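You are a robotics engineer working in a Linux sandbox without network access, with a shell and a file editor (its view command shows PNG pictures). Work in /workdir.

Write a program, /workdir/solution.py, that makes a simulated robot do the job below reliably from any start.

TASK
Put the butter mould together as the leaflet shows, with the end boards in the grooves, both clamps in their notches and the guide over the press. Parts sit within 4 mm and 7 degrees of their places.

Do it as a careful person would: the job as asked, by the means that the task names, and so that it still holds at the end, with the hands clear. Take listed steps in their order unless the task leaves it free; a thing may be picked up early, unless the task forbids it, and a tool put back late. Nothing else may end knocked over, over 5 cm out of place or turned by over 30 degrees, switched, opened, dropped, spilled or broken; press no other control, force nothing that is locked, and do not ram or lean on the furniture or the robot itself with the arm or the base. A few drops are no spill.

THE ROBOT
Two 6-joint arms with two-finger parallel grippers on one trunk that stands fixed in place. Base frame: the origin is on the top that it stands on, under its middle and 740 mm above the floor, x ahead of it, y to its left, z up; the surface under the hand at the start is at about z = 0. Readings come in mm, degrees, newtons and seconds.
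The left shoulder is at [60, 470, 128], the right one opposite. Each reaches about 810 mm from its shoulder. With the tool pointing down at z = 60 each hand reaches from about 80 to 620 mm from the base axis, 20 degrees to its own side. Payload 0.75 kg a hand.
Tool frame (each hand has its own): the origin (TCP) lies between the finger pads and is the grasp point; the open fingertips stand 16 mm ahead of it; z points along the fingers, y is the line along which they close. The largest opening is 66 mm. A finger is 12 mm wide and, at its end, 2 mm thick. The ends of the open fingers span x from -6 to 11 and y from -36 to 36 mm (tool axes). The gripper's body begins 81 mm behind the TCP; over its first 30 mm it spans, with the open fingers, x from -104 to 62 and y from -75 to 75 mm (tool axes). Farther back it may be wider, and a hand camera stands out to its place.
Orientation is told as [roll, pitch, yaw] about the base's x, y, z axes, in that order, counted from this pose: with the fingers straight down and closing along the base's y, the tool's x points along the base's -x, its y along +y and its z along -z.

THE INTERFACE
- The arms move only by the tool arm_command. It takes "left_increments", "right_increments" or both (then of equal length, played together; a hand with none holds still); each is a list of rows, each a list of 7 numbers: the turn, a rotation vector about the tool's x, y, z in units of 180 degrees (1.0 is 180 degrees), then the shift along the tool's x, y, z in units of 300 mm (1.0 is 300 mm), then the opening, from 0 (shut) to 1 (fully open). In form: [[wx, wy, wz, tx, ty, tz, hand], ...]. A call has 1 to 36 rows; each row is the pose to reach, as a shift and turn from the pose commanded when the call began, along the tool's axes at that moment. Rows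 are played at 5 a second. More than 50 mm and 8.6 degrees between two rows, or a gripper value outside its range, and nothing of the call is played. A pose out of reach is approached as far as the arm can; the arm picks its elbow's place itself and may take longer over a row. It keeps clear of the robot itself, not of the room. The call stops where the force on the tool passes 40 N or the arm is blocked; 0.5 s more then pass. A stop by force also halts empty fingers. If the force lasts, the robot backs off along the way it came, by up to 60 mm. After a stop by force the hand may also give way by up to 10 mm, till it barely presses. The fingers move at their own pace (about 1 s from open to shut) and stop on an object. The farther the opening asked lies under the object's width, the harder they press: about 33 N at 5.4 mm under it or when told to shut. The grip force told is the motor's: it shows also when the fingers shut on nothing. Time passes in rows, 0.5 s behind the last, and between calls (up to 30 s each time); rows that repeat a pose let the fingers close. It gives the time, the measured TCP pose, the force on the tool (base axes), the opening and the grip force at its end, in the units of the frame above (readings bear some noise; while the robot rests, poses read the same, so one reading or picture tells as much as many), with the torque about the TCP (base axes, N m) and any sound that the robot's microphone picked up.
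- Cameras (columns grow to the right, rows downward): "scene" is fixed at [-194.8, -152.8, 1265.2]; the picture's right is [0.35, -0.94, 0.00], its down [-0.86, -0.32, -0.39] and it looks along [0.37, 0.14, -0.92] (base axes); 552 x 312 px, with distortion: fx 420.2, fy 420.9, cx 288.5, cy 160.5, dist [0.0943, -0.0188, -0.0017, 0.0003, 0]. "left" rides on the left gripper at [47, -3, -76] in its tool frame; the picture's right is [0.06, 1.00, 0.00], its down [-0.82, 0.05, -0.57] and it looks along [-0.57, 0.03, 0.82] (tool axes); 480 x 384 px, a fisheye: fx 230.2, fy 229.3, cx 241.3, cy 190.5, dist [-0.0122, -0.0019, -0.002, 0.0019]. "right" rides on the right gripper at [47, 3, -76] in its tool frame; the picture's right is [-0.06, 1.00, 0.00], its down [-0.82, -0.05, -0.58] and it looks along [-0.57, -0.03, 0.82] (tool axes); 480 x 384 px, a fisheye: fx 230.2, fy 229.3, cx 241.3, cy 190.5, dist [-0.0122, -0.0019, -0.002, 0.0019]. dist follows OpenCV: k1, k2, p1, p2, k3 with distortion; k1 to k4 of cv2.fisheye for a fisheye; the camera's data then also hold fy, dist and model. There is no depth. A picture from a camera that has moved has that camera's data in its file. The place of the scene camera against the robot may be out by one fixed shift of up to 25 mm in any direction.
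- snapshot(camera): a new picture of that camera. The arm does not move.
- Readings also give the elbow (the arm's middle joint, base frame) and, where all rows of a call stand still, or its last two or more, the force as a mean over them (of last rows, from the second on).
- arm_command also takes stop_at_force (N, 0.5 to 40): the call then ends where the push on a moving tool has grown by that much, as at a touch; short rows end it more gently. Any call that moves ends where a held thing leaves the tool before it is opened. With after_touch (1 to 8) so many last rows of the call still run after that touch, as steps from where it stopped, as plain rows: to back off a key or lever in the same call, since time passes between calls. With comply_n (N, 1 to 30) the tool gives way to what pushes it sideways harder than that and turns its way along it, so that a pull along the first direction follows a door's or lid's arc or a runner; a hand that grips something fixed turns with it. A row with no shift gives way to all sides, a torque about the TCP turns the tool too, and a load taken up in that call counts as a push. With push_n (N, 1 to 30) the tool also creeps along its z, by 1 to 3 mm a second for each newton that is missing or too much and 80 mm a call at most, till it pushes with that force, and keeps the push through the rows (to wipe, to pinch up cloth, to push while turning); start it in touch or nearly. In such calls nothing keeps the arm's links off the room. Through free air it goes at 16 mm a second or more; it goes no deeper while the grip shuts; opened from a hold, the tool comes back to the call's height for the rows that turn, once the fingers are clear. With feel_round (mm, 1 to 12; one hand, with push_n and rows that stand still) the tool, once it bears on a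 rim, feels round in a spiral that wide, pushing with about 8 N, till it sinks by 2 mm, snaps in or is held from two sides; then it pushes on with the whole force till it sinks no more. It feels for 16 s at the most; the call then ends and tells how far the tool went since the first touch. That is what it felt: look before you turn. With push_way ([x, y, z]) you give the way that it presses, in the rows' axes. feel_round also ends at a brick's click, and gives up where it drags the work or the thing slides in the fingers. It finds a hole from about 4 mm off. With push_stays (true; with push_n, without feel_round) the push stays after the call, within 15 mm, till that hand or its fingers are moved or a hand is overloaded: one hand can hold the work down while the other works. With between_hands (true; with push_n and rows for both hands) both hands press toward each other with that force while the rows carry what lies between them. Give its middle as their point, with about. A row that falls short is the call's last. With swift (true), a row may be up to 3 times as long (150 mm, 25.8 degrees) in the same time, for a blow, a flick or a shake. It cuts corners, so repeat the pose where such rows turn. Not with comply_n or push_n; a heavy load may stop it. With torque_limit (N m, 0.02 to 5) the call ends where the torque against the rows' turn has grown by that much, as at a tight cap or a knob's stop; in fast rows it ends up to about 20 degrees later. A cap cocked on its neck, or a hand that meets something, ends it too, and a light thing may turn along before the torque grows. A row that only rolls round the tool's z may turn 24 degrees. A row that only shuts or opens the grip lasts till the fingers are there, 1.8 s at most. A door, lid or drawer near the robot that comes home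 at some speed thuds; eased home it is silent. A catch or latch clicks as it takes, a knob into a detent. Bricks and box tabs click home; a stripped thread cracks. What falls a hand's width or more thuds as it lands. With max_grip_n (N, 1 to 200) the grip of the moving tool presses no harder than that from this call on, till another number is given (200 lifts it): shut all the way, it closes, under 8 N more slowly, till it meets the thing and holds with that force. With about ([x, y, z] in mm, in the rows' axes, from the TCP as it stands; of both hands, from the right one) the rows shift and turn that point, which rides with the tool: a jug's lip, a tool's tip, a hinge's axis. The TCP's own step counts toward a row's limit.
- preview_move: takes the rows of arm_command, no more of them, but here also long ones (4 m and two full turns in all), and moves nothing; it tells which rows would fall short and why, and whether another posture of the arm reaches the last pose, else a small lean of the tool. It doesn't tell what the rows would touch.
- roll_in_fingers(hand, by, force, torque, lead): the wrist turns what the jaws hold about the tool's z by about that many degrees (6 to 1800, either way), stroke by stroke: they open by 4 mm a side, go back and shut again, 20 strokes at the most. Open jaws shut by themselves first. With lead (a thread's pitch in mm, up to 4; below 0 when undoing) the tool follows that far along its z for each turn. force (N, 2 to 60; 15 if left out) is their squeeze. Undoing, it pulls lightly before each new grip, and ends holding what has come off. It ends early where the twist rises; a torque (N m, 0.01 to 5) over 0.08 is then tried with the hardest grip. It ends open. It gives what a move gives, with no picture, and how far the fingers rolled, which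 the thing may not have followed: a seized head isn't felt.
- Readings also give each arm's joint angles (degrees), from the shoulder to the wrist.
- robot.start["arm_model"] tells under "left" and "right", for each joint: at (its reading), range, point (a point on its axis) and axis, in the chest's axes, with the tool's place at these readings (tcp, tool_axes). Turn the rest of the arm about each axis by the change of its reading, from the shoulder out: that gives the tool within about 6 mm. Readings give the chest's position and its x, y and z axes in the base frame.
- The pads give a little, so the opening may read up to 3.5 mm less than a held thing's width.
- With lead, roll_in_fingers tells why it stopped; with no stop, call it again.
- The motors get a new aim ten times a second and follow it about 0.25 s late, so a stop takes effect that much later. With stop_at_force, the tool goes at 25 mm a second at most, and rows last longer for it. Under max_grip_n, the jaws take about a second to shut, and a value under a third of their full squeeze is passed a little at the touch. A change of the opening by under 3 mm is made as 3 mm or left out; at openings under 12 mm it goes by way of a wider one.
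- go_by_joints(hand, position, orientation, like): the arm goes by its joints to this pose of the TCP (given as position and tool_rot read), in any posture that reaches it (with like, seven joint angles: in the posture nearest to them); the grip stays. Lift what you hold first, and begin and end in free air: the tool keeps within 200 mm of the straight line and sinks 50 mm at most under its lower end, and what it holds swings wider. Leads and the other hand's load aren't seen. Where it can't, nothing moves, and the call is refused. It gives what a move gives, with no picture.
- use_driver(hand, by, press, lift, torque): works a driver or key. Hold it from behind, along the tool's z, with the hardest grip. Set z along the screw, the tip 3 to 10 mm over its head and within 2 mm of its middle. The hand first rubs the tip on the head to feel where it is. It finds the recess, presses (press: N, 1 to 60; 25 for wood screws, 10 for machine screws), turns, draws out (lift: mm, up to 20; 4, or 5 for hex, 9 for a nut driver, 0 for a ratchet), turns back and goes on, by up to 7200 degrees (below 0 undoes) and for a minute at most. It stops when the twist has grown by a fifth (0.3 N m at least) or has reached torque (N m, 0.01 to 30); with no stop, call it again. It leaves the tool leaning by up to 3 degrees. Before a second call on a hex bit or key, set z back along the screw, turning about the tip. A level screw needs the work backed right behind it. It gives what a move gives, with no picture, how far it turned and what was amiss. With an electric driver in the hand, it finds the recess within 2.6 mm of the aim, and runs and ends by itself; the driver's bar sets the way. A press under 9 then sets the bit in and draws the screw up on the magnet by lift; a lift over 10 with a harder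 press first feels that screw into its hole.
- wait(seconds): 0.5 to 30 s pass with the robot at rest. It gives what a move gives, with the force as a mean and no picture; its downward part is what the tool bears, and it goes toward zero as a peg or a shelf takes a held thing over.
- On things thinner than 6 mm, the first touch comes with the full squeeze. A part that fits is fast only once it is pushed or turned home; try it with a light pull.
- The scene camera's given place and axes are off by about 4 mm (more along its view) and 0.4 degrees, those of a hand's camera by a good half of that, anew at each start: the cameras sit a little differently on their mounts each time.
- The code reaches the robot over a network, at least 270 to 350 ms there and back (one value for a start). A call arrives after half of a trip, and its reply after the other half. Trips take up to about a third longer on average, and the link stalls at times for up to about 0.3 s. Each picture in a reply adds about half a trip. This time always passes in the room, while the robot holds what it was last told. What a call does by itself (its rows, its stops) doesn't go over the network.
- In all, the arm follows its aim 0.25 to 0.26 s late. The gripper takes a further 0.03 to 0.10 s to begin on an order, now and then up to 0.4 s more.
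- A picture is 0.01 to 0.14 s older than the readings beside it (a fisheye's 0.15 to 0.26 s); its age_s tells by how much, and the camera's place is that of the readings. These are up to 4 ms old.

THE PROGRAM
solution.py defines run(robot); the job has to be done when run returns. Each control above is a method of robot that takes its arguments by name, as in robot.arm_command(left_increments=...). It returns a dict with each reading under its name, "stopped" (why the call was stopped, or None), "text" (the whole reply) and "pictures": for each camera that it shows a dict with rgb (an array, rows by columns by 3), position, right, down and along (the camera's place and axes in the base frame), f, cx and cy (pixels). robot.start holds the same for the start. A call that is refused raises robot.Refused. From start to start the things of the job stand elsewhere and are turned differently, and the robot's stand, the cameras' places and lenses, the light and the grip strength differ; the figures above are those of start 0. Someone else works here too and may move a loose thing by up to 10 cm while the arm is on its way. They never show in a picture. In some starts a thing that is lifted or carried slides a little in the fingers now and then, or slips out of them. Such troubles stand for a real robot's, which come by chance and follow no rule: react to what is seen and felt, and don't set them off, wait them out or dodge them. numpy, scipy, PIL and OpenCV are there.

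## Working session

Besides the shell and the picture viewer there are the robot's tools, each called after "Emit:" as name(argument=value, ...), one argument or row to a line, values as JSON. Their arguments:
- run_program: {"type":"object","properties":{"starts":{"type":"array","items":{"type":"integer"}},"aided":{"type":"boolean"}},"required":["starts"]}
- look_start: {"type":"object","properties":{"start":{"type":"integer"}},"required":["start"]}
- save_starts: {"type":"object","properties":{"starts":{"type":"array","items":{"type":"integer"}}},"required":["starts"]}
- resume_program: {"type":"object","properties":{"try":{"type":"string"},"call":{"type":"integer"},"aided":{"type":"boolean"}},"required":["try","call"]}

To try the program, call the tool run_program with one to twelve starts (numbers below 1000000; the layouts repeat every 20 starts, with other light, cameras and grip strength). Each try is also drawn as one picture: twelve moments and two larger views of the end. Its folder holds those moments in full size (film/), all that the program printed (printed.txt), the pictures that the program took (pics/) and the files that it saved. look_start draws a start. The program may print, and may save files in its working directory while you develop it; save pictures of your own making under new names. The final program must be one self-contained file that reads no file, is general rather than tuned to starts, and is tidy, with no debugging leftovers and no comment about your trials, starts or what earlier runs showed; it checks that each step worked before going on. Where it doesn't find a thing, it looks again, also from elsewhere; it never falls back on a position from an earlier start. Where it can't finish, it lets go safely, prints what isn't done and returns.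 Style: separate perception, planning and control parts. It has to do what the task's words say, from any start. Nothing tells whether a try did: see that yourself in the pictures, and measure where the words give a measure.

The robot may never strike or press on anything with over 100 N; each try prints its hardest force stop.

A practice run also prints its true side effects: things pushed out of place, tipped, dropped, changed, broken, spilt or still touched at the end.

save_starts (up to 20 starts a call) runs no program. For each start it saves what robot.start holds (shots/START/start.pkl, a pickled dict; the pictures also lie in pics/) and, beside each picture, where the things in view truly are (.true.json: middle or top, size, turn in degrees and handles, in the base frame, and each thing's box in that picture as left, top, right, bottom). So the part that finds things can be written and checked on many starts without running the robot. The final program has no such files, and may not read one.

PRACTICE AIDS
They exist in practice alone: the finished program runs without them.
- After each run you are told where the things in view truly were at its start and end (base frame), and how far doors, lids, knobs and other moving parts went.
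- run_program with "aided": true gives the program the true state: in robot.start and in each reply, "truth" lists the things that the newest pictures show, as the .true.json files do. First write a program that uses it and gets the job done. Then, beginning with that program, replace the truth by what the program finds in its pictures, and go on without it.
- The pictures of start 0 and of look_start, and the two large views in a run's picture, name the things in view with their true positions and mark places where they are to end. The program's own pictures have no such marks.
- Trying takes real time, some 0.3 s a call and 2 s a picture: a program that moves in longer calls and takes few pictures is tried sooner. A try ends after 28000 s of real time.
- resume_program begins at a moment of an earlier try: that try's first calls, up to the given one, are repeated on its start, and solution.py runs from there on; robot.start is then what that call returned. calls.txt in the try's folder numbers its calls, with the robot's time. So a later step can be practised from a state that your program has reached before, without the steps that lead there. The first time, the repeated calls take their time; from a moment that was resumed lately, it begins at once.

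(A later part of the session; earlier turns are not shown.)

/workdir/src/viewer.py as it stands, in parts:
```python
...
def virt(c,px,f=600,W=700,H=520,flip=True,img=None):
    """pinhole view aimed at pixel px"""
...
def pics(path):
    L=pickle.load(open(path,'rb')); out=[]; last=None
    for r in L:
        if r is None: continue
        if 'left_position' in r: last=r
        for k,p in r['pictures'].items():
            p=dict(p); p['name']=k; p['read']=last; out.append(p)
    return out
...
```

View /workdir/view/a.png

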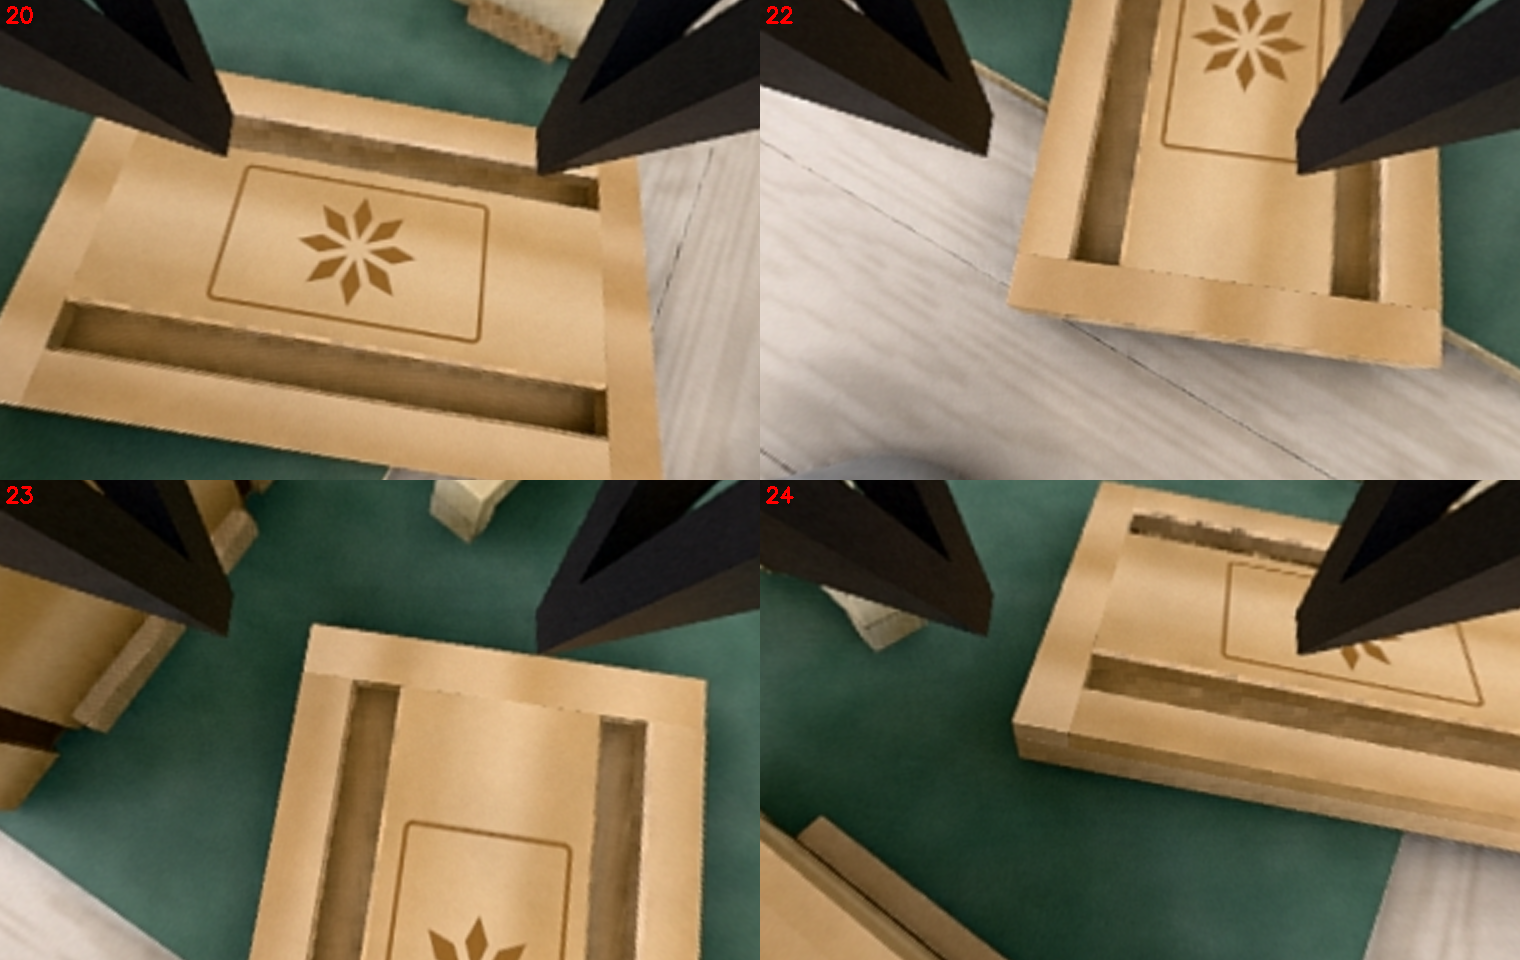

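View /workdir/view/b.png

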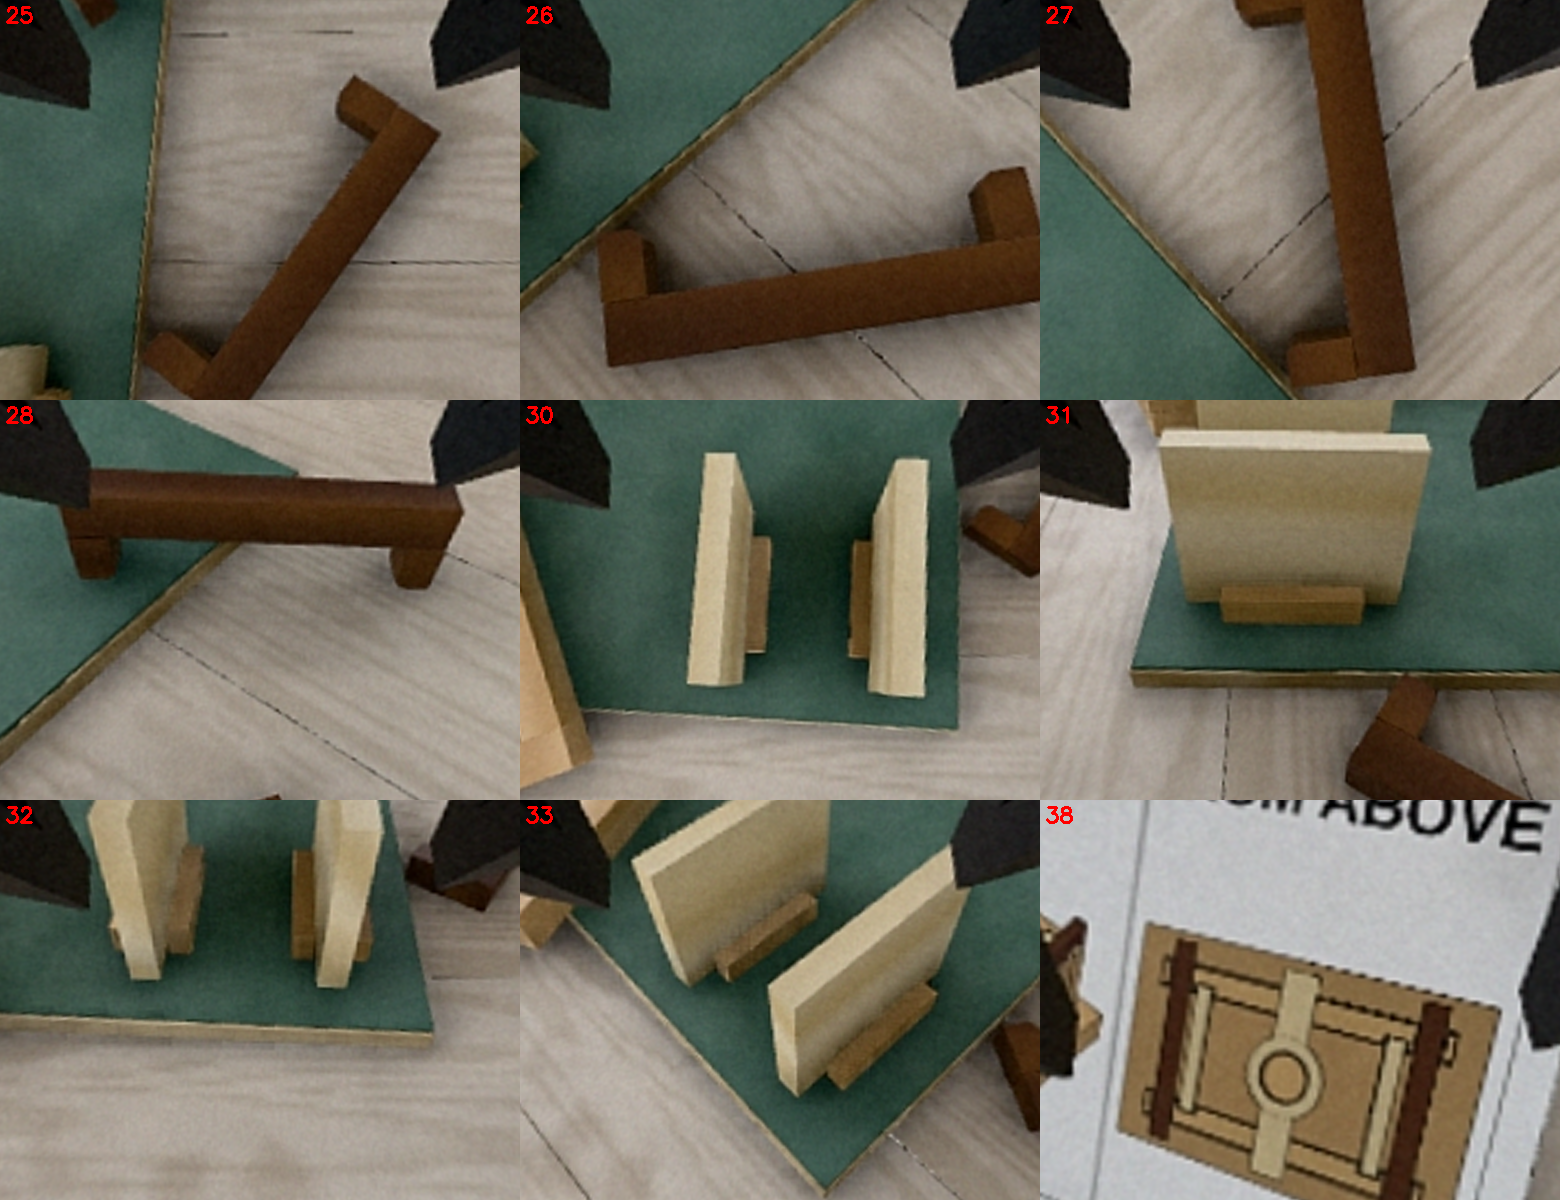

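```bash
cd /workdir
cat > src/p0_head.py <<'EOF'
"""Assemble the butter mould: sides, end boards, clamps, press and guide, in the leaflet's order.

The program has four parts: geometry (frames, the arms, the shapes of the things), perception
(fitting those shapes to pictures), control (moving the soft arms exactly) and planning (the job).
Lengths are in mm, angles in degrees unless a name says otherwise, poses are 4 x 4 matrices.
"""
import cv2
import numpy as np
from scipy.spatial import ConvexHull
from scipy.spatial.transform import Rotation

EOF
cat > src/p1_geom.py <<'EOF'

# ======================================================================================
# Geometry: frames
# ======================================================================================

def turn(axis, degrees):
    """Pose that turns about 'x', 'y' or 'z'."""
    return pose(rotation=Rotation.from_euler(axis, degrees, degrees=True).as_matrix())


def shift(x=0.0, y=0.0, z=0.0):
    return pose((x, y, z))


def pose(position=(0.0, 0.0, 0.0), rotation=None):
    result = np.eye(4)
    result[:3, 3] = position
    if rotation is not None:
        result[:3, :3] = rotation
    return result


def inverse(frame):
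    return pose(-frame[:3, :3].T @ frame[:3, 3], frame[:3, :3].T)


def apply(frame, points):
    return np.asarray(points, float) @ frame[:3, :3].T + frame[:3, 3]


def unit(vectors):
    return vectors / (np.linalg.norm(vectors, axis=-1, keepdims=True) + 1e-12)


def wrap(degrees, period=360.0):
    return (degrees + period / 2) % period - period / 2


def heading(frame):
    """Direction of the frame's x axis seen from above."""
    return float(np.degrees(np.arctan2(frame[1, 0], frame[0, 0])))


def lean(frame):
    """Angle between the frame's z axis and the vertical."""
    return float(np.degrees(np.arccos(np.clip(frame[2, 2], -1.0, 1.0))))


def nudged(frame, twist, pivot=None):
    """The frame shifted by twist[:3] and turned by twist[3:] (radians) about a pivot."""
    pivot = frame[:3, 3] if pivot is None else pivot
    rotation = Rotation.from_rotvec(twist[3:]).as_matrix()
    return pose(pivot + twist[:3] + rotation @ (frame[:3, 3] - pivot), rotation @ frame[:3, :3])


def twist_between(start, end):
    """The twist that nudges start into end."""
    rotation = Rotation.from_matrix(end[:3, :3] @ start[:3, :3].T).as_rotvec()
    return np.concatenate([end[:3, 3] - start[:3, 3], rotation])


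def distance(start, end):
    """(mm, degrees) between two poses."""
    twist = twist_between(start, end)
    return float(np.linalg.norm(twist[:3])), float(np.degrees(np.linalg.norm(twist[3:])))


def spread(mm, degrees):
    """Covariance of a twist from its standard deviations (one value or three for each half)."""
    return np.diag(np.concatenate([np.broadcast_to(mm, 3), np.radians(np.broadcast_to(degrees, 3))]) ** 2)


# ======================================================================================
# Geometry: shapes made of convex pieces
# ======================================================================================

COLOURS = {"wood": (225, 180, 122), "pale": (225, 208, 160), "dark": (88, 44, 18),
           "groove": (95, 45, 16), "slot": (125, 88, 45), "print": (160, 104, 42),
           "rack": (170, 125, 70), "felt": (52, 84, 66), "table": (196, 182, 168),
           "finger": (28, 28, 30)}
MATERIALS = list(COLOURS)


def box(x, y, z, material):
    return np.array([(a, b, c) for a in x for b in y for c in z], float), material


def prism(outline, axis, span, material):
    """A convex outline drawn out along an axis (0, 1 or 2)."""
    return np.array([np.insert(np.array(p, float), axis, s) for p in outline for s in span]), material


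def round_piece(rings, material, facets=20):
    """A convex turned piece from (radius, height) pairs."""
    angles = np.arange(facets) * 2 * np.pi / facets
    return np.array([(r * np.cos(a), r * np.sin(a), z) for r, z in rings for a in angles]), material


def mirrored(pieces, axis):
    flip = np.where(np.arange(3) == axis, -1.0, 1.0)
    return pieces + [(corners * flip, material) for corners, material in pieces]


def placed(pieces, frame):
    return [(apply(frame, corners), material) for corners, material in pieces]


class Shape:
    """A union of convex pieces, with points along every edge that may show in a picture."""

    def __init__(self, pieces, spacing=2.0):
        planes, edges = [], []
        for corners, _ in pieces:
            hull = ConvexHull(corners)
            planes.append(hull.equations[np.unique(hull.equations.round(4) + 0.0, axis=0, return_index=True)[1]])
            edges += self._edges(hull)
        counts = [len(p) for p in planes]
        self.planes = np.vstack(planes)
        self.first_plane = np.concatenate([[0], np.cumsum(counts)[:-1]])
        self.piece_of_plane = np.repeat(np.arange(len(pieces)), counts)
        self.material = np.array([MATERIALS.index(m) for _, m in pieces])
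        self.corners = np.vstack([c for c, _ in pieces])
        self.low, self.high = self.corners.min(0), self.corners.max(0)
        self.middle = (self.low + self.high) / 2
        self._sample(edges, spacing)

    @staticmethod
    def _edges(hull):
        found = []
        for facet, neighbours in enumerate(hull.neighbors):
            for k, other in enumerate(neighbours):
                normals = hull.equations[[facet, other], :3]
                if other > facet and normals[0] @ normals[1] < 0.9999:
                    found.append((hull.points[np.delete(hull.simplices[facet], k)], normals))
        return found

    def _sample(self, edges, spacing):
        points, tangents, normals = [], [], []
        for (start, end), pair in edges:
            count = int(round(np.linalg.norm(end - start) / spacing))
            for fraction in (np.arange(count) + 0.5) / max(count, 1):
                points.append(start + fraction * (end - start))
                tangents.append(unit(end - start))
                normals.append(pair)
        points, tangents, normals = np.array(points), np.array(tangents), np.array(normals)
        across = np.cross(tangents, normals[:, 0])
        angles = (np.arange(12) + 0.5) * np.pi / 6
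        ring = np.array([self._material_at(points + 0.4 * (np.cos(a) * normals[:, 0] + np.sin(a) * across))
                         for a in angles]).T
        solid = (ring >= 0).sum(1)
        mixed = ring.max(1) != np.where(ring >= 0, ring, 99).min(1)
        curved = np.einsum("ij,ij->i", normals[:, 0], normals[:, 1]) > 0.85
        keep = np.flatnonzero((solid < 12) & ((solid != 6) | mixed | curved))
        keep = keep[np.random.default_rng(0).permutation(len(keep))]
        self.points, self.tangents, self.normals = points[keep], tangents[keep], normals[keep]
        self.curved = curved[keep]

    def _material_at(self, points):
        inside = np.maximum.reduceat(points @ self.planes[:, :3].T + self.planes[:, 3], self.first_plane, axis=1) < 0
        last = inside.shape[1] - 1 - inside[:, ::-1].argmax(1)
        return np.where(inside.any(1), self.material[last], -1)

    def cast(self, origin, rays):
        """For rays from a point (own frame): distance to the first hit, its normal and material."""
        depth = np.full(len(rays), np.inf)
        normal, material = np.zeros((len(rays), 3)), np.zeros(len(rays), int)
        bounds = (np.array([self.low, self.high])[:, None] - origin) / np.where(rays == 0, 1e-12, rays)
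        near = np.flatnonzero(np.maximum(bounds.min(0).max(1), 0) <= bounds.max(0).min(1))
        if len(near):
            slope = (self.planes[:, :3] @ rays[near].T).astype(np.float32)
            slope[slope == 0] = 1e-12
            reach = -(self.planes[:, :3] @ origin + self.planes[:, 3]).astype(np.float32)[:, None] / slope
            entries = np.where(slope < 0, reach, -np.inf)
            enter = np.maximum.reduceat(entries, self.first_plane)
            leave = np.minimum.reduceat(np.where(slope > 0, reach, np.inf), self.first_plane)
            enter[(enter > leave) | (enter < 0)] = np.inf
            piece = enter.argmin(0)
            plane = np.where(self.piece_of_plane[:, None] == piece, entries, -np.inf).argmax(0)
            depth[near], normal[near], material[near] = enter.min(0), self.planes[plane, :3], self.material[piece]
        return depth, normal, material

EOF
cat > src/shapes0.py <<'EOF'
MAT_TOP=11.0
def base_pieces():
    H,F,sx,y0,y1=24,12,91,35,51
    pieces=[box((-108,108),(-68,68),(0,F),'wood'),box((-sx,sx),(-y0,y0),(F,H),'wood')]
    pieces+=mirrored([box((-sx,sx),(y1,68),(F,H),'wood'),box((-sx,sx),(y0,y1),(F-1,F+.02),'slot')],1)
    pieces+=mirrored([box((sx,108),(-68,68),(F,H),'wood')],0)
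    for k in range(8):
        pieces+=placed([prism([(4,0),(13,3.2),(21,0),(13,-3.2)],2,(H-1,H+.02),'print')],turn('z',45*k))
    return pieces
def side_pieces():
    H,N=74,66
    half=[box((55,67),(-7,3),(0,H),'wood'),box((55,67),(2,3.02),(0.02,H-.02),'groove'),box((67,70),(-7,7),(0,H),'wood'),box((70,86),(-7,7),(0,N),'wood'),box((86,90),(-7,7),(0,H),'wood')]
    return [box((-55,55),(-7,7),(0,H),'wood')]+mirrored(half,0)
def end_pieces(): return [box((-39,39),(-5,5),(0,65),'pale')]
def clamp_pieces():
    return [box((-63,63),(-7,7),(20,38),'dark')]+mirrored([prism([(51,20),(63,20),(63,0),(54,0),(51,4)],1,(-7,7),'dark')],0)
def press_pieces():
    return [box((-54,54),(-34,34),(0,12),'wood'),round_piece([(14,12),(10,22)],'wood'),round_piece([(10,22),(10,68)],'wood'),round_piece([(10,66),(13,73),(13,94),(9,99),(3,100)],'wood')]
def guide_pieces():
    n=24; a=np.pi*2/n
    ring=[placed([prism([(16,0),(24,0),(24*np.cos(a),24*np.sin(a)),(16*np.cos(a),16*np.sin(a))],2,(12,28),'pale')],turn('z',360/n*k))[0] for k in range(n)]
    return ring+mirrored([box((20,62),(-10,10),(14,28),'pale'),prism([(51,14),(62,14),(62,0),(54,0),(51,4)],1,(-10,10),'pale')],0)
def mat_pieces():
    p=[box((-155,155),(-270,270),(0,10),'rack'),box((-154.5,154.5),(-269.5,269.5),(10,11),'felt')]
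    for y in (165,240):
        p+=placed(mirrored([box((-50,50),(8,14),(11,23),'rack')],1),shift(-55,y))
    for y in (-170,-235):
        p+=placed(mirrored([box((-25,25),(6,12),(11,23),'rack')],1),shift(-100,y))
    return p
EOF
cat > src/p3_fit.py <<'EOF'

# ======================================================================================
# Perception: cameras and the fit of shapes to the edges in a picture
# ======================================================================================

def tones(rgb):
    """Log brightness and two log colour ratios: their steps don't depend on the light."""
    log = np.log(np.maximum(np.asarray(rgb, np.float32), 0) + 8.0)
    return np.stack([log @ np.float32([0.35, 0.5, 0.15]), log[..., 0] - log[..., 1], log[..., 1] - log[..., 2]], -1)


class Camera:
    """A picture with its lens and the pose that it is believed to have been taken from."""

    def __init__(self, picture):
        self.rgb = cv2.GaussianBlur(np.asarray(picture["rgb"], np.float32), (0, 0), 0.6)
        self.focal = np.array([picture["f"], picture.get("fy", picture["f"])], float)
        self.centre = np.array([picture["cx"], picture["cy"]], float)
        self.lens = np.array(picture.get("dist", np.zeros(5)), float)
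        self.fisheye = picture.get("model") == "fisheye"
        axes = np.array([picture["right"], picture["down"], picture["along"]], float).T
        self.told = pose(picture["position"], Rotation.from_matrix(axes).as_matrix())
        self.frame = self.told.copy()
        self.usable = np.ones(self.rgb.shape[:2], np.uint8)
        self.usable[:2], self.usable[-2:], self.usable[:, :2], self.usable[:, -2:] = 0, 0, 0, 0

    def project(self, points):
        local = apply(inverse(self.frame), points)
        k = self.lens
        if self.fisheye:
            radius = np.hypot(local[..., 0], local[..., 1]) + 1e-9
            angle = np.minimum(np.arctan2(radius, local[..., 2]), 1.6)
            bent = angle * np.polyval([k[3], k[2], k[1], k[0], 1.0], angle ** 2)
            return self.centre + self.focal * local[..., :2] * (bent / radius)[..., None]
        x, y = np.moveaxis(np.clip(local[..., :2] / np.maximum(local[..., 2:], 1.0), -1.5, 1.5), -1, 0)
        square = x * x + y * y
        gain = np.polyval([k[4], k[1], k[0], 1.0], square)
        return self.centre + self.focal * np.stack([x * gain + 2 * k[2] * x * y + k[3] * (square + 2 * x * x),
                                                    y * gain + k[2] * (square + 2 * y * y) + 2 * k[3] * x * y], -1)

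    def sample(self, pixels, image=None):
        """The picture's (or an image's) values at pixels (rows by columns by 2)."""
        return cv2.remap(self.rgb if image is None else image, pixels.astype(np.float32), None,
                         cv2.INTER_LINEAR if image is None else cv2.INTER_NEAREST)


class Body:
    """A shape somewhere in the room, with the covariance of that place."""

    def __init__(self, name, shape, frame, doubt=None):
        self.name, self.shape, self.frame = name, shape, frame
        self.doubt = spread(1.0, 0.5) if doubt is None else doubt

    @property
    def middle(self):
        return apply(self.frame, self.shape.middle)


def cast(bodies, origin, rays):
    """Distance, colour and material of what each ray meets first; the table lies behind it all."""
    depth = np.where(rays[:, 2] < -1e-6, -(origin[2] + 1.0) / np.minimum(rays[:, 2], -1e-6), 1e5)
    upward, material = np.ones(len(rays)), np.full(len(rays), MATERIALS.index("table"))
    for body in bodies:
        rotation = body.frame[:3, :3]
        hit, normal, stuff = body.shape.cast(apply(inverse(body.frame), origin), rays @ rotation)
        nearer = hit < depth
        depth[nearer], upward[nearer], material[nearer] = hit[nearer], normal[nearer] @ rotation[2], stuff[nearer]
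    colour = np.array(list(COLOURS.values()), float)[material] * (0.74 + 0.26 * upward)[:, None]
    return depth, colour, material


class Outline:
    """The edge points of one body that should show in a picture, and the edges found beside them."""

    STEP = 0.5                                     # pixels between the samples across an edge
    STRAY = 0.06                                   # weight of "this edge doesn't show"
    CHANCE = np.array([0.30, 0.09, 0.13])          # how far a tone step may differ from the model's

    def __init__(self, camera, body, scene, reach, limit=420):
        self.body = body
        self._visible(camera, body, scene, limit)
        self.count = len(self.points)
        if self.count:
            self._search(camera, reach)

    def _visible(self, camera, body, scene, limit):
        shape, eye = body.shape, camera.frame[:3, 3]
        facing = np.einsum("ijk,ik->ij", shape.normals, apply(inverse(body.frame), eye) - shape.points) > 0
        index = np.flatnonzero(facing.any(1))
        points = apply(body.frame, shape.points[index])
        pixels = camera.project(points)
        keep = camera.sample(pixels[None], camera.usable)[0] > 0
        keep &= ~(shape.curved[index] & facing[index].all(1))
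        index, points = index[keep][:2 * limit], points[keep][:2 * limit]
        ranges = np.linalg.norm(points - eye, axis=1)
        keep = cast(scene, eye, unit(points - eye))[0] > ranges - 0.6
        index, points, ranges = index[keep][:limit], points[keep][:limit], ranges[keep][:limit]
        tangents = shape.tangents[index] @ body.frame[:3, :3].T
        sideways = np.cross(unit(points - eye), tangents)
        pixel = unit(sideways) * (ranges / camera.focal[0])[:, None]
        offsets = np.array([-1.8, -0.1, 0.1, 1.8])[:, None, None]
        _, colour, material = cast(scene, eye, unit(points + offsets * pixel - eye).reshape(-1, 3))
        tone = tones(colour).reshape(4, -1, 3)
        own, whole = tone[2] - tone[1], tone[3] - tone[0]
        size = np.linalg.norm(whole / self.CHANCE, axis=1)
        keep = (size > 0.7) & (np.linalg.norm(sideways, axis=1) > 0.25)
        keep &= np.einsum("ij,ij->i", own, whole / self.CHANCE ** 2) > 0.5 * size ** 2
        if body.shape.material[0] != MATERIALS.index("finger"):
            keep &= (material.reshape(4, -1) != MATERIALS.index("finger")).all(0)
        self.index, self.points, self.step, self.strong = index[keep], points[keep], whole[keep], size[keep] > 1.6
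        self.pixels = camera.project(self.points)
        self.along = unit(camera.project(self.points + 0.1 * tangents[keep]) - self.pixels)
        self.across = self.along[:, ::-1] * [1.0, -1.0]
        side = camera.project(self.points + pixel[keep]) - self.pixels
        self.across *= np.sign(np.einsum("ij,ij->i", self.across, side))[:, None]
        moved = camera.project(self.points + 0.1 * np.eye(3)[:, None]) - self.pixels
        self.gain = np.einsum("kij,ij->ik", moved, self.across) / 0.1

    def _search(self, camera, reach):
        """Offsets and weights of the best edges across each point."""
        pad = 4
        half = int(reach / self.STEP) + pad
        offsets = np.arange(-half, half + 1) * self.STEP
        line = self.pixels[:, None] + offsets[None, :, None] * self.across[:, None]
        profile = np.mean([camera.sample(line + k * self.along[:, None]) for k in (-1.2, 0.0, 1.2)], axis=0)
        slope = np.linalg.norm(profile[:, 2:] - profile[:, :-2], axis=2)
        before, here, after = slope[:, pad - 2:-pad], slope[:, pad - 1:-pad + 1], slope[:, pad:-pad + 2]
        tone = tones(profile)
        seen = tone[:, 2 * pad:] - tone[:, :-2 * pad]
        model = self.step[:, None]
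        scale = np.clip((seen * model / self.CHANCE ** 2).sum(2) / ((model / self.CHANCE) ** 2).sum(2), 0.45, 1.5)
        misfit = (((seen - scale[..., None] * model) / self.CHANCE) ** 2).sum(2)
        size = ((seen / self.CHANCE) ** 2).sum(2)
        weight = np.exp(-0.5 * misfit / (1.0 + 0.08 * size)) * size / (size + 0.35) * here / (here + 3.0)
        weight *= (here >= before) & (here > after) & (camera.sample(line[:, pad:-pad], camera.usable) > 0)
        exact = offsets[pad:-pad] + self.STEP * 0.5 * (after - before) / np.maximum(2 * here - before - after, 1e-6)
        best = np.argsort(-weight, axis=1)[:, :max(3, int(reach / 3))]
        self.weights = np.take_along_axis(weight, best, 1)
        self.offsets = np.where(self.weights > 0, np.take_along_axis(exact, best, 1), 0.0)

    def jacobian(self, pivot):
        """Pixels across each edge for a twist of the body about a pivot."""
        return np.hstack([self.gain, np.cross(self.points - pivot, self.gain)])

    def match(self, width=1.0):
        """How well each point lies on an edge of the right kind, from 0 to 1."""
        near = self.weights * np.exp(-0.5 * (self.offsets / width) ** 2)
        return np.minimum(near.max(1) / 0.3, 1.0)


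class Fit:
    """Moves a camera and some bodies, each within its doubt, till the bodies' edges fit the picture.

    Held bodies ride with the camera. After run(), quality maps each body's name to the share of its
    edge points that were found, and shown to how many of them there are.
    """

    POINTS_PER_READING = 12.0                      # neighbouring edge points share their errors

    def __init__(self, camera, doubt, bodies, scene, held=(), pivot=None):
        self.camera, self.bodies, self.scene, self.held = camera, list(bodies), list(scene), list(held)
        self.pivot = camera.frame[:3, 3].copy() if pivot is None else pivot
        self.prior = np.zeros((6 + 6 * len(self.bodies),) * 2)
        for k, block in enumerate([doubt] + [body.doubt for body in self.bodies]):
            self.prior[6 * k:6 * k + 6, 6 * k:6 * k + 6] = block
        self.information = np.linalg.inv(self.prior)
        self.state = np.zeros(len(self.prior))
        self.starts = [camera.frame.copy()] + [body.frame.copy() for body in self.bodies]
        self.covariance, self.quality, self.shown, self.outlines = self.prior, {}, {}, []
        self.random = np.random.default_rng(1)

    def run(self, reaches=(24, 8, 3, 3)):
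        for reach in reaches:
            if not self._linearise(reach):
                break
            step = self._search(reach) if reach > 5 else np.zeros(len(self.state))
            self._set(self.state + self._refine(step, (1.5, 1.0, 0.7) if reach > 5 else (1.0, 0.7, 0.5, 0.5)))
        self._linearise(3)
        for outline in self.outlines:
            self.shown[outline.body.name] = outline.count
            self.quality[outline.body.name] = float(outline.match().mean()) if outline.count else 0.0
        return self

    def _set(self, state):
        self.state = state
        self.camera.frame = nudged(self.starts[0], state[:6], self.pivot)
        carried = self.camera.frame @ inverse(self.starts[0])
        for k, body in enumerate(self.bodies, 1):
            body.frame = nudged(self.starts[k], state[6 * k:6 * k + 6], apply(self.starts[k], body.shape.middle))
            if body in self.held:
                body.frame = carried @ body.frame

    def _linearise(self, reach):
        self.outlines = [Outline(self.camera, body, self.scene, reach) for body in self.bodies]
        blocks = []
        for k, outline in enumerate(self.outlines, 1):
            block = np.zeros((outline.count, len(self.state)))
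            if outline.count:
                block[:, 6 * k:6 * k + 6] = outline.jacobian(outline.body.middle)
                if outline.body not in self.held:
                    block[:, :6] = -outline.jacobian(self.pivot + self.state[:3])
            blocks.append(block)
        self.jacobian = np.vstack(blocks)
        if len(self.jacobian) < 12:
            return False
        self.offsets = np.vstack([o.offsets for o in self.outlines if o.count])
        self.weights = np.vstack([o.weights for o in self.outlines if o.count])
        return True

    def _near(self, step, width):
        misses = self.offsets - (self.jacobian @ step)[:, None]
        return misses, self.weights * np.exp(-0.5 * (misses / width) ** 2)

    def _score(self, step, width):
        state = self.state + step
        found = np.log1p(self._near(step, width)[1].max(1) / Outline.STRAY).sum()
        return found / self.POINTS_PER_READING - 0.5 * state @ self.information @ state

    def _refine(self, step, widths):
        for width in widths:
            misses, near = self._near(step, width)
            share = near / (near.sum(1, keepdims=True) + Outline.STRAY)
            gain = 1.0 / (self.POINTS_PER_READING * (0.45 * width) ** 2)
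            normal = gain * (self.jacobian.T * share.sum(1)) @ self.jacobian + self.information
            pull = gain * self.jacobian.T @ (share * misses).sum(1) - self.information @ (self.state + step)
            step = step + np.linalg.solve(normal, pull)
        self.covariance = np.linalg.inv(normal)
        return step

    def _search(self, reach, draws=500, tries=6):
        """The best of many random steps, each drawn onto the nearest edges."""
        rows = self.random.permutation(len(self.jacobian))[:400]
        width = max(1.5, reach / 8)
        grid = np.arange(-reach - 2, reach + 3)
        near = self.weights[rows, :, None] * np.exp(-0.5 * ((self.offsets[rows, :, None] - grid) / width) ** 2)
        table = np.log1p(near.max(1) / Outline.STRAY)
        table[:, [0, -1]] = 0.0
        limited = np.linalg.inv(self.information + self.jacobian.T @ self.jacobian / len(self.jacobian) * 4 / reach ** 2)
        root = np.linalg.cholesky(limited)
        steps = np.zeros((1, len(self.state)))
        for size in (1.0, 0.5, 0.25):
            parents = steps[np.arange(draws) % len(steps)]
            steps = np.vstack([steps, parents + size * self.random.standard_normal(parents.shape) @ root.T])
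            columns = np.clip(np.rint(steps @ self.jacobian[rows].T).astype(int) - grid[0], 0, len(grid) - 1)
            steps = steps[np.argsort(-table[np.arange(len(rows)), columns].sum(1))[:25]]
        starts = [np.zeros(len(self.state))] + list(steps[::4][:tries])
        ends = [self._refine(step, (1.5 * width, width, width, 1.5, 1.0)) for step in starts]
        return max(ends, key=lambda step: self._score(step, 1.0))

EOF
cat > src/fit0.py <<'EOF'
import sys,time,pickle; sys.path.insert(0,'src')
from viewer import *
for f in ('p0_head','p1_geom','shapes0','p3_fit'): exec(open(f'src/{f}.py').read())
def draw(cam,fit,px=(240,125),f=420,W=760,H=520,pic=None):
    S=4; im=cv2.resize(np.ascontiguousarray(pic['rgb'][...,::-1]),None,fx=S,fy=S,interpolation=cv2.INTER_CUBIC)
    for o in fit.outlines:
        if o.count:
            for p,m in zip(o.pixels,o.match()):
                cv2.circle(im,(int((p[0]+.5)*S),int((p[1]+.5)*S)),2,(255,0,0) if m>.5 else (0,0,255),-1)
    return im
def fingermask(cam):
    g=cam.rgb; m=((g.max(2)<75)&(g[...,1]-g[...,0]<7)&(g[...,0]-g[...,2]<12)).astype(np.uint8)
    m=cv2.morphologyEx(m,cv2.MORPH_OPEN,np.ones((3,3),np.uint8))
    m=cv2.dilate(m,np.ones((9,9),np.uint8)); cam.usable[m>0]=0
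S={k:Shape(globals()[k+'_pieces'](),2.0 if k!='mat' else 4.0) for k in ('base','side','end','clamp','press','guide','mat')}
def world():
    F=lambda x,y,z,yaw: shift(x,y,z)@turn('z',yaw)
    flat=spread([1.5,1.5,.1],[.05,.05,1.])
    return [Body('mat',S['mat'],F(338,-13,0,-1.8),spread(.01,.01)),Body('base',S['base'],F(233,-15,10,22),spread(1.5,1.5)),
     Body('sideR',S['side'],F(289,154,11,178.2),flat),Body('sideL',S['side'],F(292,229,11,-1.8),flat),
     Body('end1',S['end'],F(231,-179,11,-1.8),flat),Body('end2',S['end'],F(229,-244,11,-1.8),flat),
     Body('press',S['press'],F(455,168,11,-88),flat),Body('guide',S['guide'],F(441,56,11,168),flat),
     Body('clamp1',S['clamp'],F(304,-335,7,-45)@turn('x',90)@shift(0,0,-19),spread(2,2)),Body('clamp2',S['clamp'],F(431,-304,25,126)@turn('y',-5)@shift(0,0,-19),spread(2,3))]
if __name__=='__main__':
    P=pics('runs/003_start10/log.pkl'); ims=[]; out={}
    for i in range(3,37):
        cam=Camera(P[i]); fingermask(cam); W=world(); t=time.time()
        fit=Fit(cam,spread(6,3),W,W,pivot=np.array(P[i]['read'][P[i]['name']+'_position'])).run((30,14,6,3,3))
        print(i,np.round(fit.state[:3],1),np.round(np.degrees(fit.state[3:6]),1),{k:(round(v,2),fit.shown[k]) for k,v in fit.quality.items() if fit.shown[k]>30},round(time.time()-t,1))
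        out[i]=cam.frame
        if i in (4,12,20,26): ims.append(draw(cam,fit,pic=P[i])[:800,500:1500][::-1,::-1])
    cv2.imwrite('view/a.png',cv2.resize(grid(ims,2),None,fx=.8,fy=.8,interpolation=cv2.INTER_AREA))
    pickle.dump(out,open('view/cams0.pkl','wb'))
EOF
python3 src/fit0.py
```

```text
3 [-4.9  2.5  5.1] [-2.8  0.4  5. ] {'mat': (0.91, 237), 'base': (0.96, 38), 'sideR': (0.71, 45), 'sideL': (0.89, 142), 'press': (0.91, 197), 'guide': (0.86, 320)} 0.4
4 [-3.6  4.5  6.2] [-3.8  1.7  6. ] {'mat': (0.71, 165), 'base': (0.77, 300), 'sideR': (0.72, 194), 'sideL': (0.77, 242), 'end1': (0.98, 36), 'end2': (0.76, 38), 'press': (0.92, 308), 'guide': (0.92, 174), 'clamp1': (0.55, 91)} 0.6
5 [2.3 4.7 8.5] [-3.3  2.2  6.2] {'mat': (0.88, 272), 'base': (0.48, 182), 'sideR': (0.76, 212), 'sideL': (0.59, 318), 'press': (0.92, 300), 'guide': (0.85, 185), 'clamp1': (0.97, 134), 'clamp2': (0.91, 193)} 0.8
6 [-4.7  4.8  2.3] [-3.5  1.9  5.6] {'mat': (0.74, 117), 'base': (0.79, 169), 'sideR': (0.67, 212), 'press': (0.73, 229), 'guide': (0.81, 266), 'clamp2': (0.85, 164)} 0.5
7 [3.2 5.7 8.1] [-2.8  2.8  5.9] {'mat': (0.97, 193), 'base': (0.52, 347), 'sideR': (0.72, 130), 'end2': (0.54, 49), 'press': (0.72, 49), 'guide': (0.8, 308), 'clamp1': (0.91, 167), 'clamp2': (0.96, 181)} 0.7
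8 [-4.4 -0.   5.9] [-2.4  0.4  4.7] {'mat': (0.82, 129), 'base': (0.71, 350), 'end1': (0.94, 31), 'press': (0.72, 252), 'guide': (0.73, 264), 'clamp1': (0.05, 41), 'clamp2': (0.98, 51)} 0.6
9 [-7.2 -0.5  5.5] [-2.2  1.5  5.3] {'mat': (0.78, 258), 'base': (0.66, 393), 'sideR': (0.78, 302), 'sideL': (0.85, 288), 'press': (0.91, 302), 'clamp2': (0.89, 95)} 0.7
10 [-5.6  1.4  3.5] [-2.5  0.8  5.5] {'mat': (0.67, 125), 'base': (0.63, 393), 'sideR': (0.72, 200), 'sideL': (0.84, 215), 'press': (0.86, 290), 'guide': (0.78, 105)} 0.5
11 [-9.  -0.4  4.5] [-1.8  1.4  5.8] {'mat': (0.84, 256), 'base': (0.6, 385), 'sideR': (0.79, 275), 'sideL': (0.87, 310), 'press': (0.89, 304), 'guide': (0.96, 37)} 0.6
12 [-1.1  0.6  6.6] [-3.2  1.7  6.3] {'mat': (0.89, 260), 'base': (0.78, 244), 'sideR': (0.83, 180), 'sideL': (0.71, 357), 'end1': (0.87, 57), 'end2': (0.41, 49), 'press': (0.9, 143), 'guide': (0.9, 62), 'clamp1': (0.94, 135), 'clamp2': (0.71, 182)} 0.7
13 [1.7 3.8 8.8] [-3.   2.   6.4] {'mat': (0.88, 247), 'base': (0.79, 198), 'sideR': (0.64, 172), 'sideL': (0.74, 364), 'end1': (0.36, 42), 'end2': (0.49, 78), 'press': (0.9, 266), 'guide': (0.97, 224), 'clamp1': (0.92, 139), 'clamp2': (0.74, 191)} 0.9
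14 [-0.5  0.3  6.7] [-2.9  2.3  6.3] {'mat': (0.85, 247), 'base': (0.88, 274), 'sideR': (0.83, 120), 'sideL': (0.66, 333), 'end1': (0.79, 44), 'end2': (0.55, 76), 'press': (0.9, 135), 'clamp1': (0.95, 114), 'clamp2': (0.74, 175)} 0.8
15 [-4.3  0.9  4.3] [-2.5  1.8  5.7] {'mat': (0.79, 279), 'base': (0.59, 295), 'sideR': (0.78, 350), 'sideL': (0.77, 305), 'end1': (0.93, 160), 'end2': (0.96, 51), 'press': (0.9, 299), 'clamp1': (0.72, 199), 'clamp2': (0.9, 227)} 1.0
16 [-11.3   7.2  -2.4] [-1.9  2.   5.5] {'mat': (0.82, 277), 'base': (0.65, 357), 'sideR': (0.77, 280), 'sideL': (0.94, 288), 'press': (0.8, 210), 'clamp2': (0.84, 60)} 0.8
17 [-7.8 -0.5  2.7] [-1.4  1.4  5.2] {'mat': (0.65, 175), 'base': (0.94, 210), 'sideR': (0.7, 364), 'sideL': (0.67, 311), 'press': (0.59, 154), 'guide': (0.95, 288)} 0.8
18 [-6.7 -0.   4.1] [-1.9  1.2  5.3] {'mat': (0.58, 248), 'base': (0.96, 121), 'sideR': (0.68, 350), 'sideL': (0.54, 330), 'press': (0.7, 192), 'guide': (0.8, 269)} 0.6
19 [-4.2  2.8  5. ] [-2.   2.8  5.2] {'mat': (0.86, 195), 'base': (0.69, 400), 'sideR': (0.59, 146), 'end1': (0.82, 147), 'end2': (0.92, 96), 'press': (0.88, 125), 'guide': (0.95, 270), 'clamp1': (0.79, 154), 'clamp2': (0.96, 174)} 0.6
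20 [-1.9  1.6  3.2] [-2.   2.7  5.5] {'mat': (0.92, 127), 'base': (0.65, 399), 'end1': (0.91, 107), 'end2': (0.97, 79), 'press': (0.63, 87), 'guide': (0.93, 264), 'clamp1': (0.75, 144), 'clamp2': (0.95, 130)} 0.5
21 [-5.9  0.2  4.6] [-1.2  1.9  4.7] {'mat': (0.8, 291), 'base': (0.7, 401), 'sideR': (0.83, 305), 'sideL': (0.74, 73), 'end1': (0.91, 178), 'end2': (0.89, 31), 'press': (0.84, 294), 'guide': (0.9, 299), 'clamp2': (0.97, 155)} 0.7
22 [-6.7  0.1  4. ] [-0.9  2.1  5.5] {'mat': (0.75, 211), 'base': (0.8, 399), 'sideR': (0.57, 324), 'sideL': (0.74, 143), 'end1': (0.97, 139), 'press': (0.85, 263), 'guide': (0.94, 270)} 0.6
23 [-5.7  1.6  5.1] [-1.7  1.7  5.5] {'mat': (0.81, 181), 'base': (0.81, 382), 'sideR': (0.8, 338), 'sideL': (0.65, 157), 'press': (0.85, 297), 'guide': (0.91, 287)} 0.6
24 [-2.8  5.6  4.2] [-2.7  2.5  6. ] {'mat': (0.87, 165), 'base': (0.53, 387), 'sideR': (0.62, 199), 'end1': (0.89, 43), 'press': (0.86, 129), 'guide': (0.48, 95), 'clamp1': (0.75, 159), 'clamp2': (0.86, 188)} 0.5
25 [-2.7  5.2  6.2] [3.1 0.3 4.1] {'mat': (0.88, 188), 'base': (0.52, 139), 'end1': (0.94, 58), 'end2': (1.0, 75), 'press': (0.06, 34), 'guide': (0.18, 85), 'clamp1': (0.9, 203), 'clamp2': (0.69, 245)} 0.3
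26 [-2.2  3.9  3.6] [3.4 0.4 3.9] {'mat': (0.88, 271), 'base': (0.38, 80), 'end1': (0.96, 32), 'end2': (0.97, 129), 'press': (0.93, 154), 'guide': (0.94, 197), 'clamp1': (0.85, 212), 'clamp2': (0.8, 109)} 0.5
27 [0.8 3.9 4.3] [ 4.1 -1.8  3.4] {'mat': (0.98, 94), 'clamp1': (0.91, 201), 'clamp2': (0.9, 92)} 0.2
28 [ 0.2 -1.8  6.5] [ 1.  -2.6  2.6] {'mat': (0.97, 129), 'base': (0.15, 104), 'end1': (0.91, 34), 'press': (0.97, 70), 'clamp2': (0.82, 224)} 0.3
29 [0.6 3.4 6.1] [ 3.3 -0.   4.5] {'mat': (0.96, 140), 'clamp1': (0.82, 236), 'clamp2': (1.0, 140)} 0.2
30 [-4.2  2.2  3.5] [3.2 2.3 5. ] {'mat': (0.88, 256), 'base': (0.46, 387), 'sideR': (0.56, 170), 'sideL': (0.08, 53), 'end1': (0.99, 130), 'end2': (0.98, 130), 'press': (0.69, 94), 'clamp1': (0.92, 107), 'clamp2': (0.49, 184)} 0.5
31 [4.8 1.1 8.1] [ 3.9 -3.   2.7] {'mat': (0.77, 180), 'base': (0.7, 318), 'sideR': (0.89, 270), 'sideL': (0.66, 128), 'end1': (0.88, 115), 'end2': (0.89, 164), 'press': (0.94, 159), 'guide': (0.88, 74), 'clamp1': (0.82, 107), 'clamp2': (0.79, 145)} 0.6
32 [-5.7 -7.5 -3.3] [-2.5  3.4  3.5] {'mat': (0.87, 318), 'base': (0.49, 353), 'end1': (0.96, 152), 'end2': (0.95, 151), 'press': (0.92, 96), 'clamp1': (0.83, 45), 'clamp2': (0.65, 214)} 0.4
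33 [-4.4 -1.3  3.5] [1.3 1.5 4.2] {'mat': (0.73, 240), 'base': (0.63, 304), 'sideR': (0.94, 202), 'sideL': (1.0, 73), 'end1': (0.97, 165), 'end2': (0.97, 142), 'press': (0.83, 242), 'guide': (0.93, 237), 'clamp1': (0.79, 189), 'clamp2': (0.65, 100)} 0.6
34 [-4.2 -1.2  7.4] [3.3 2.1 5.3] {'mat': (0.85, 100), 'base': (0.59, 399), 'sideR': (0.82, 308), 'sideL': (0.62, 126), 'press': (0.82, 291), 'guide': (0.92, 262)} 0.5
35 [-3.7 -0.4  5.6] [2.7 3.4 5.8] {'mat': (0.84, 270), 'base': (0.73, 401), 'sideR': (0.86, 284), 'sideL': (0.85, 62), 'end1': (0.96, 151), 'press': (0.84, 296), 'guide': (0.93, 298), 'clamp2': (0.98, 126)} 0.6
36 [ 1.4 -2.   9. ] [ 4.7 -0.6  3.1] {'mat': (0.76, 91), 'base': (0.51, 383), 'sideR': (0.7, 268), 'sideL': (0.99, 82), 'press': (0.82, 72), 'guide': (0.85, 289)} 0.5
```

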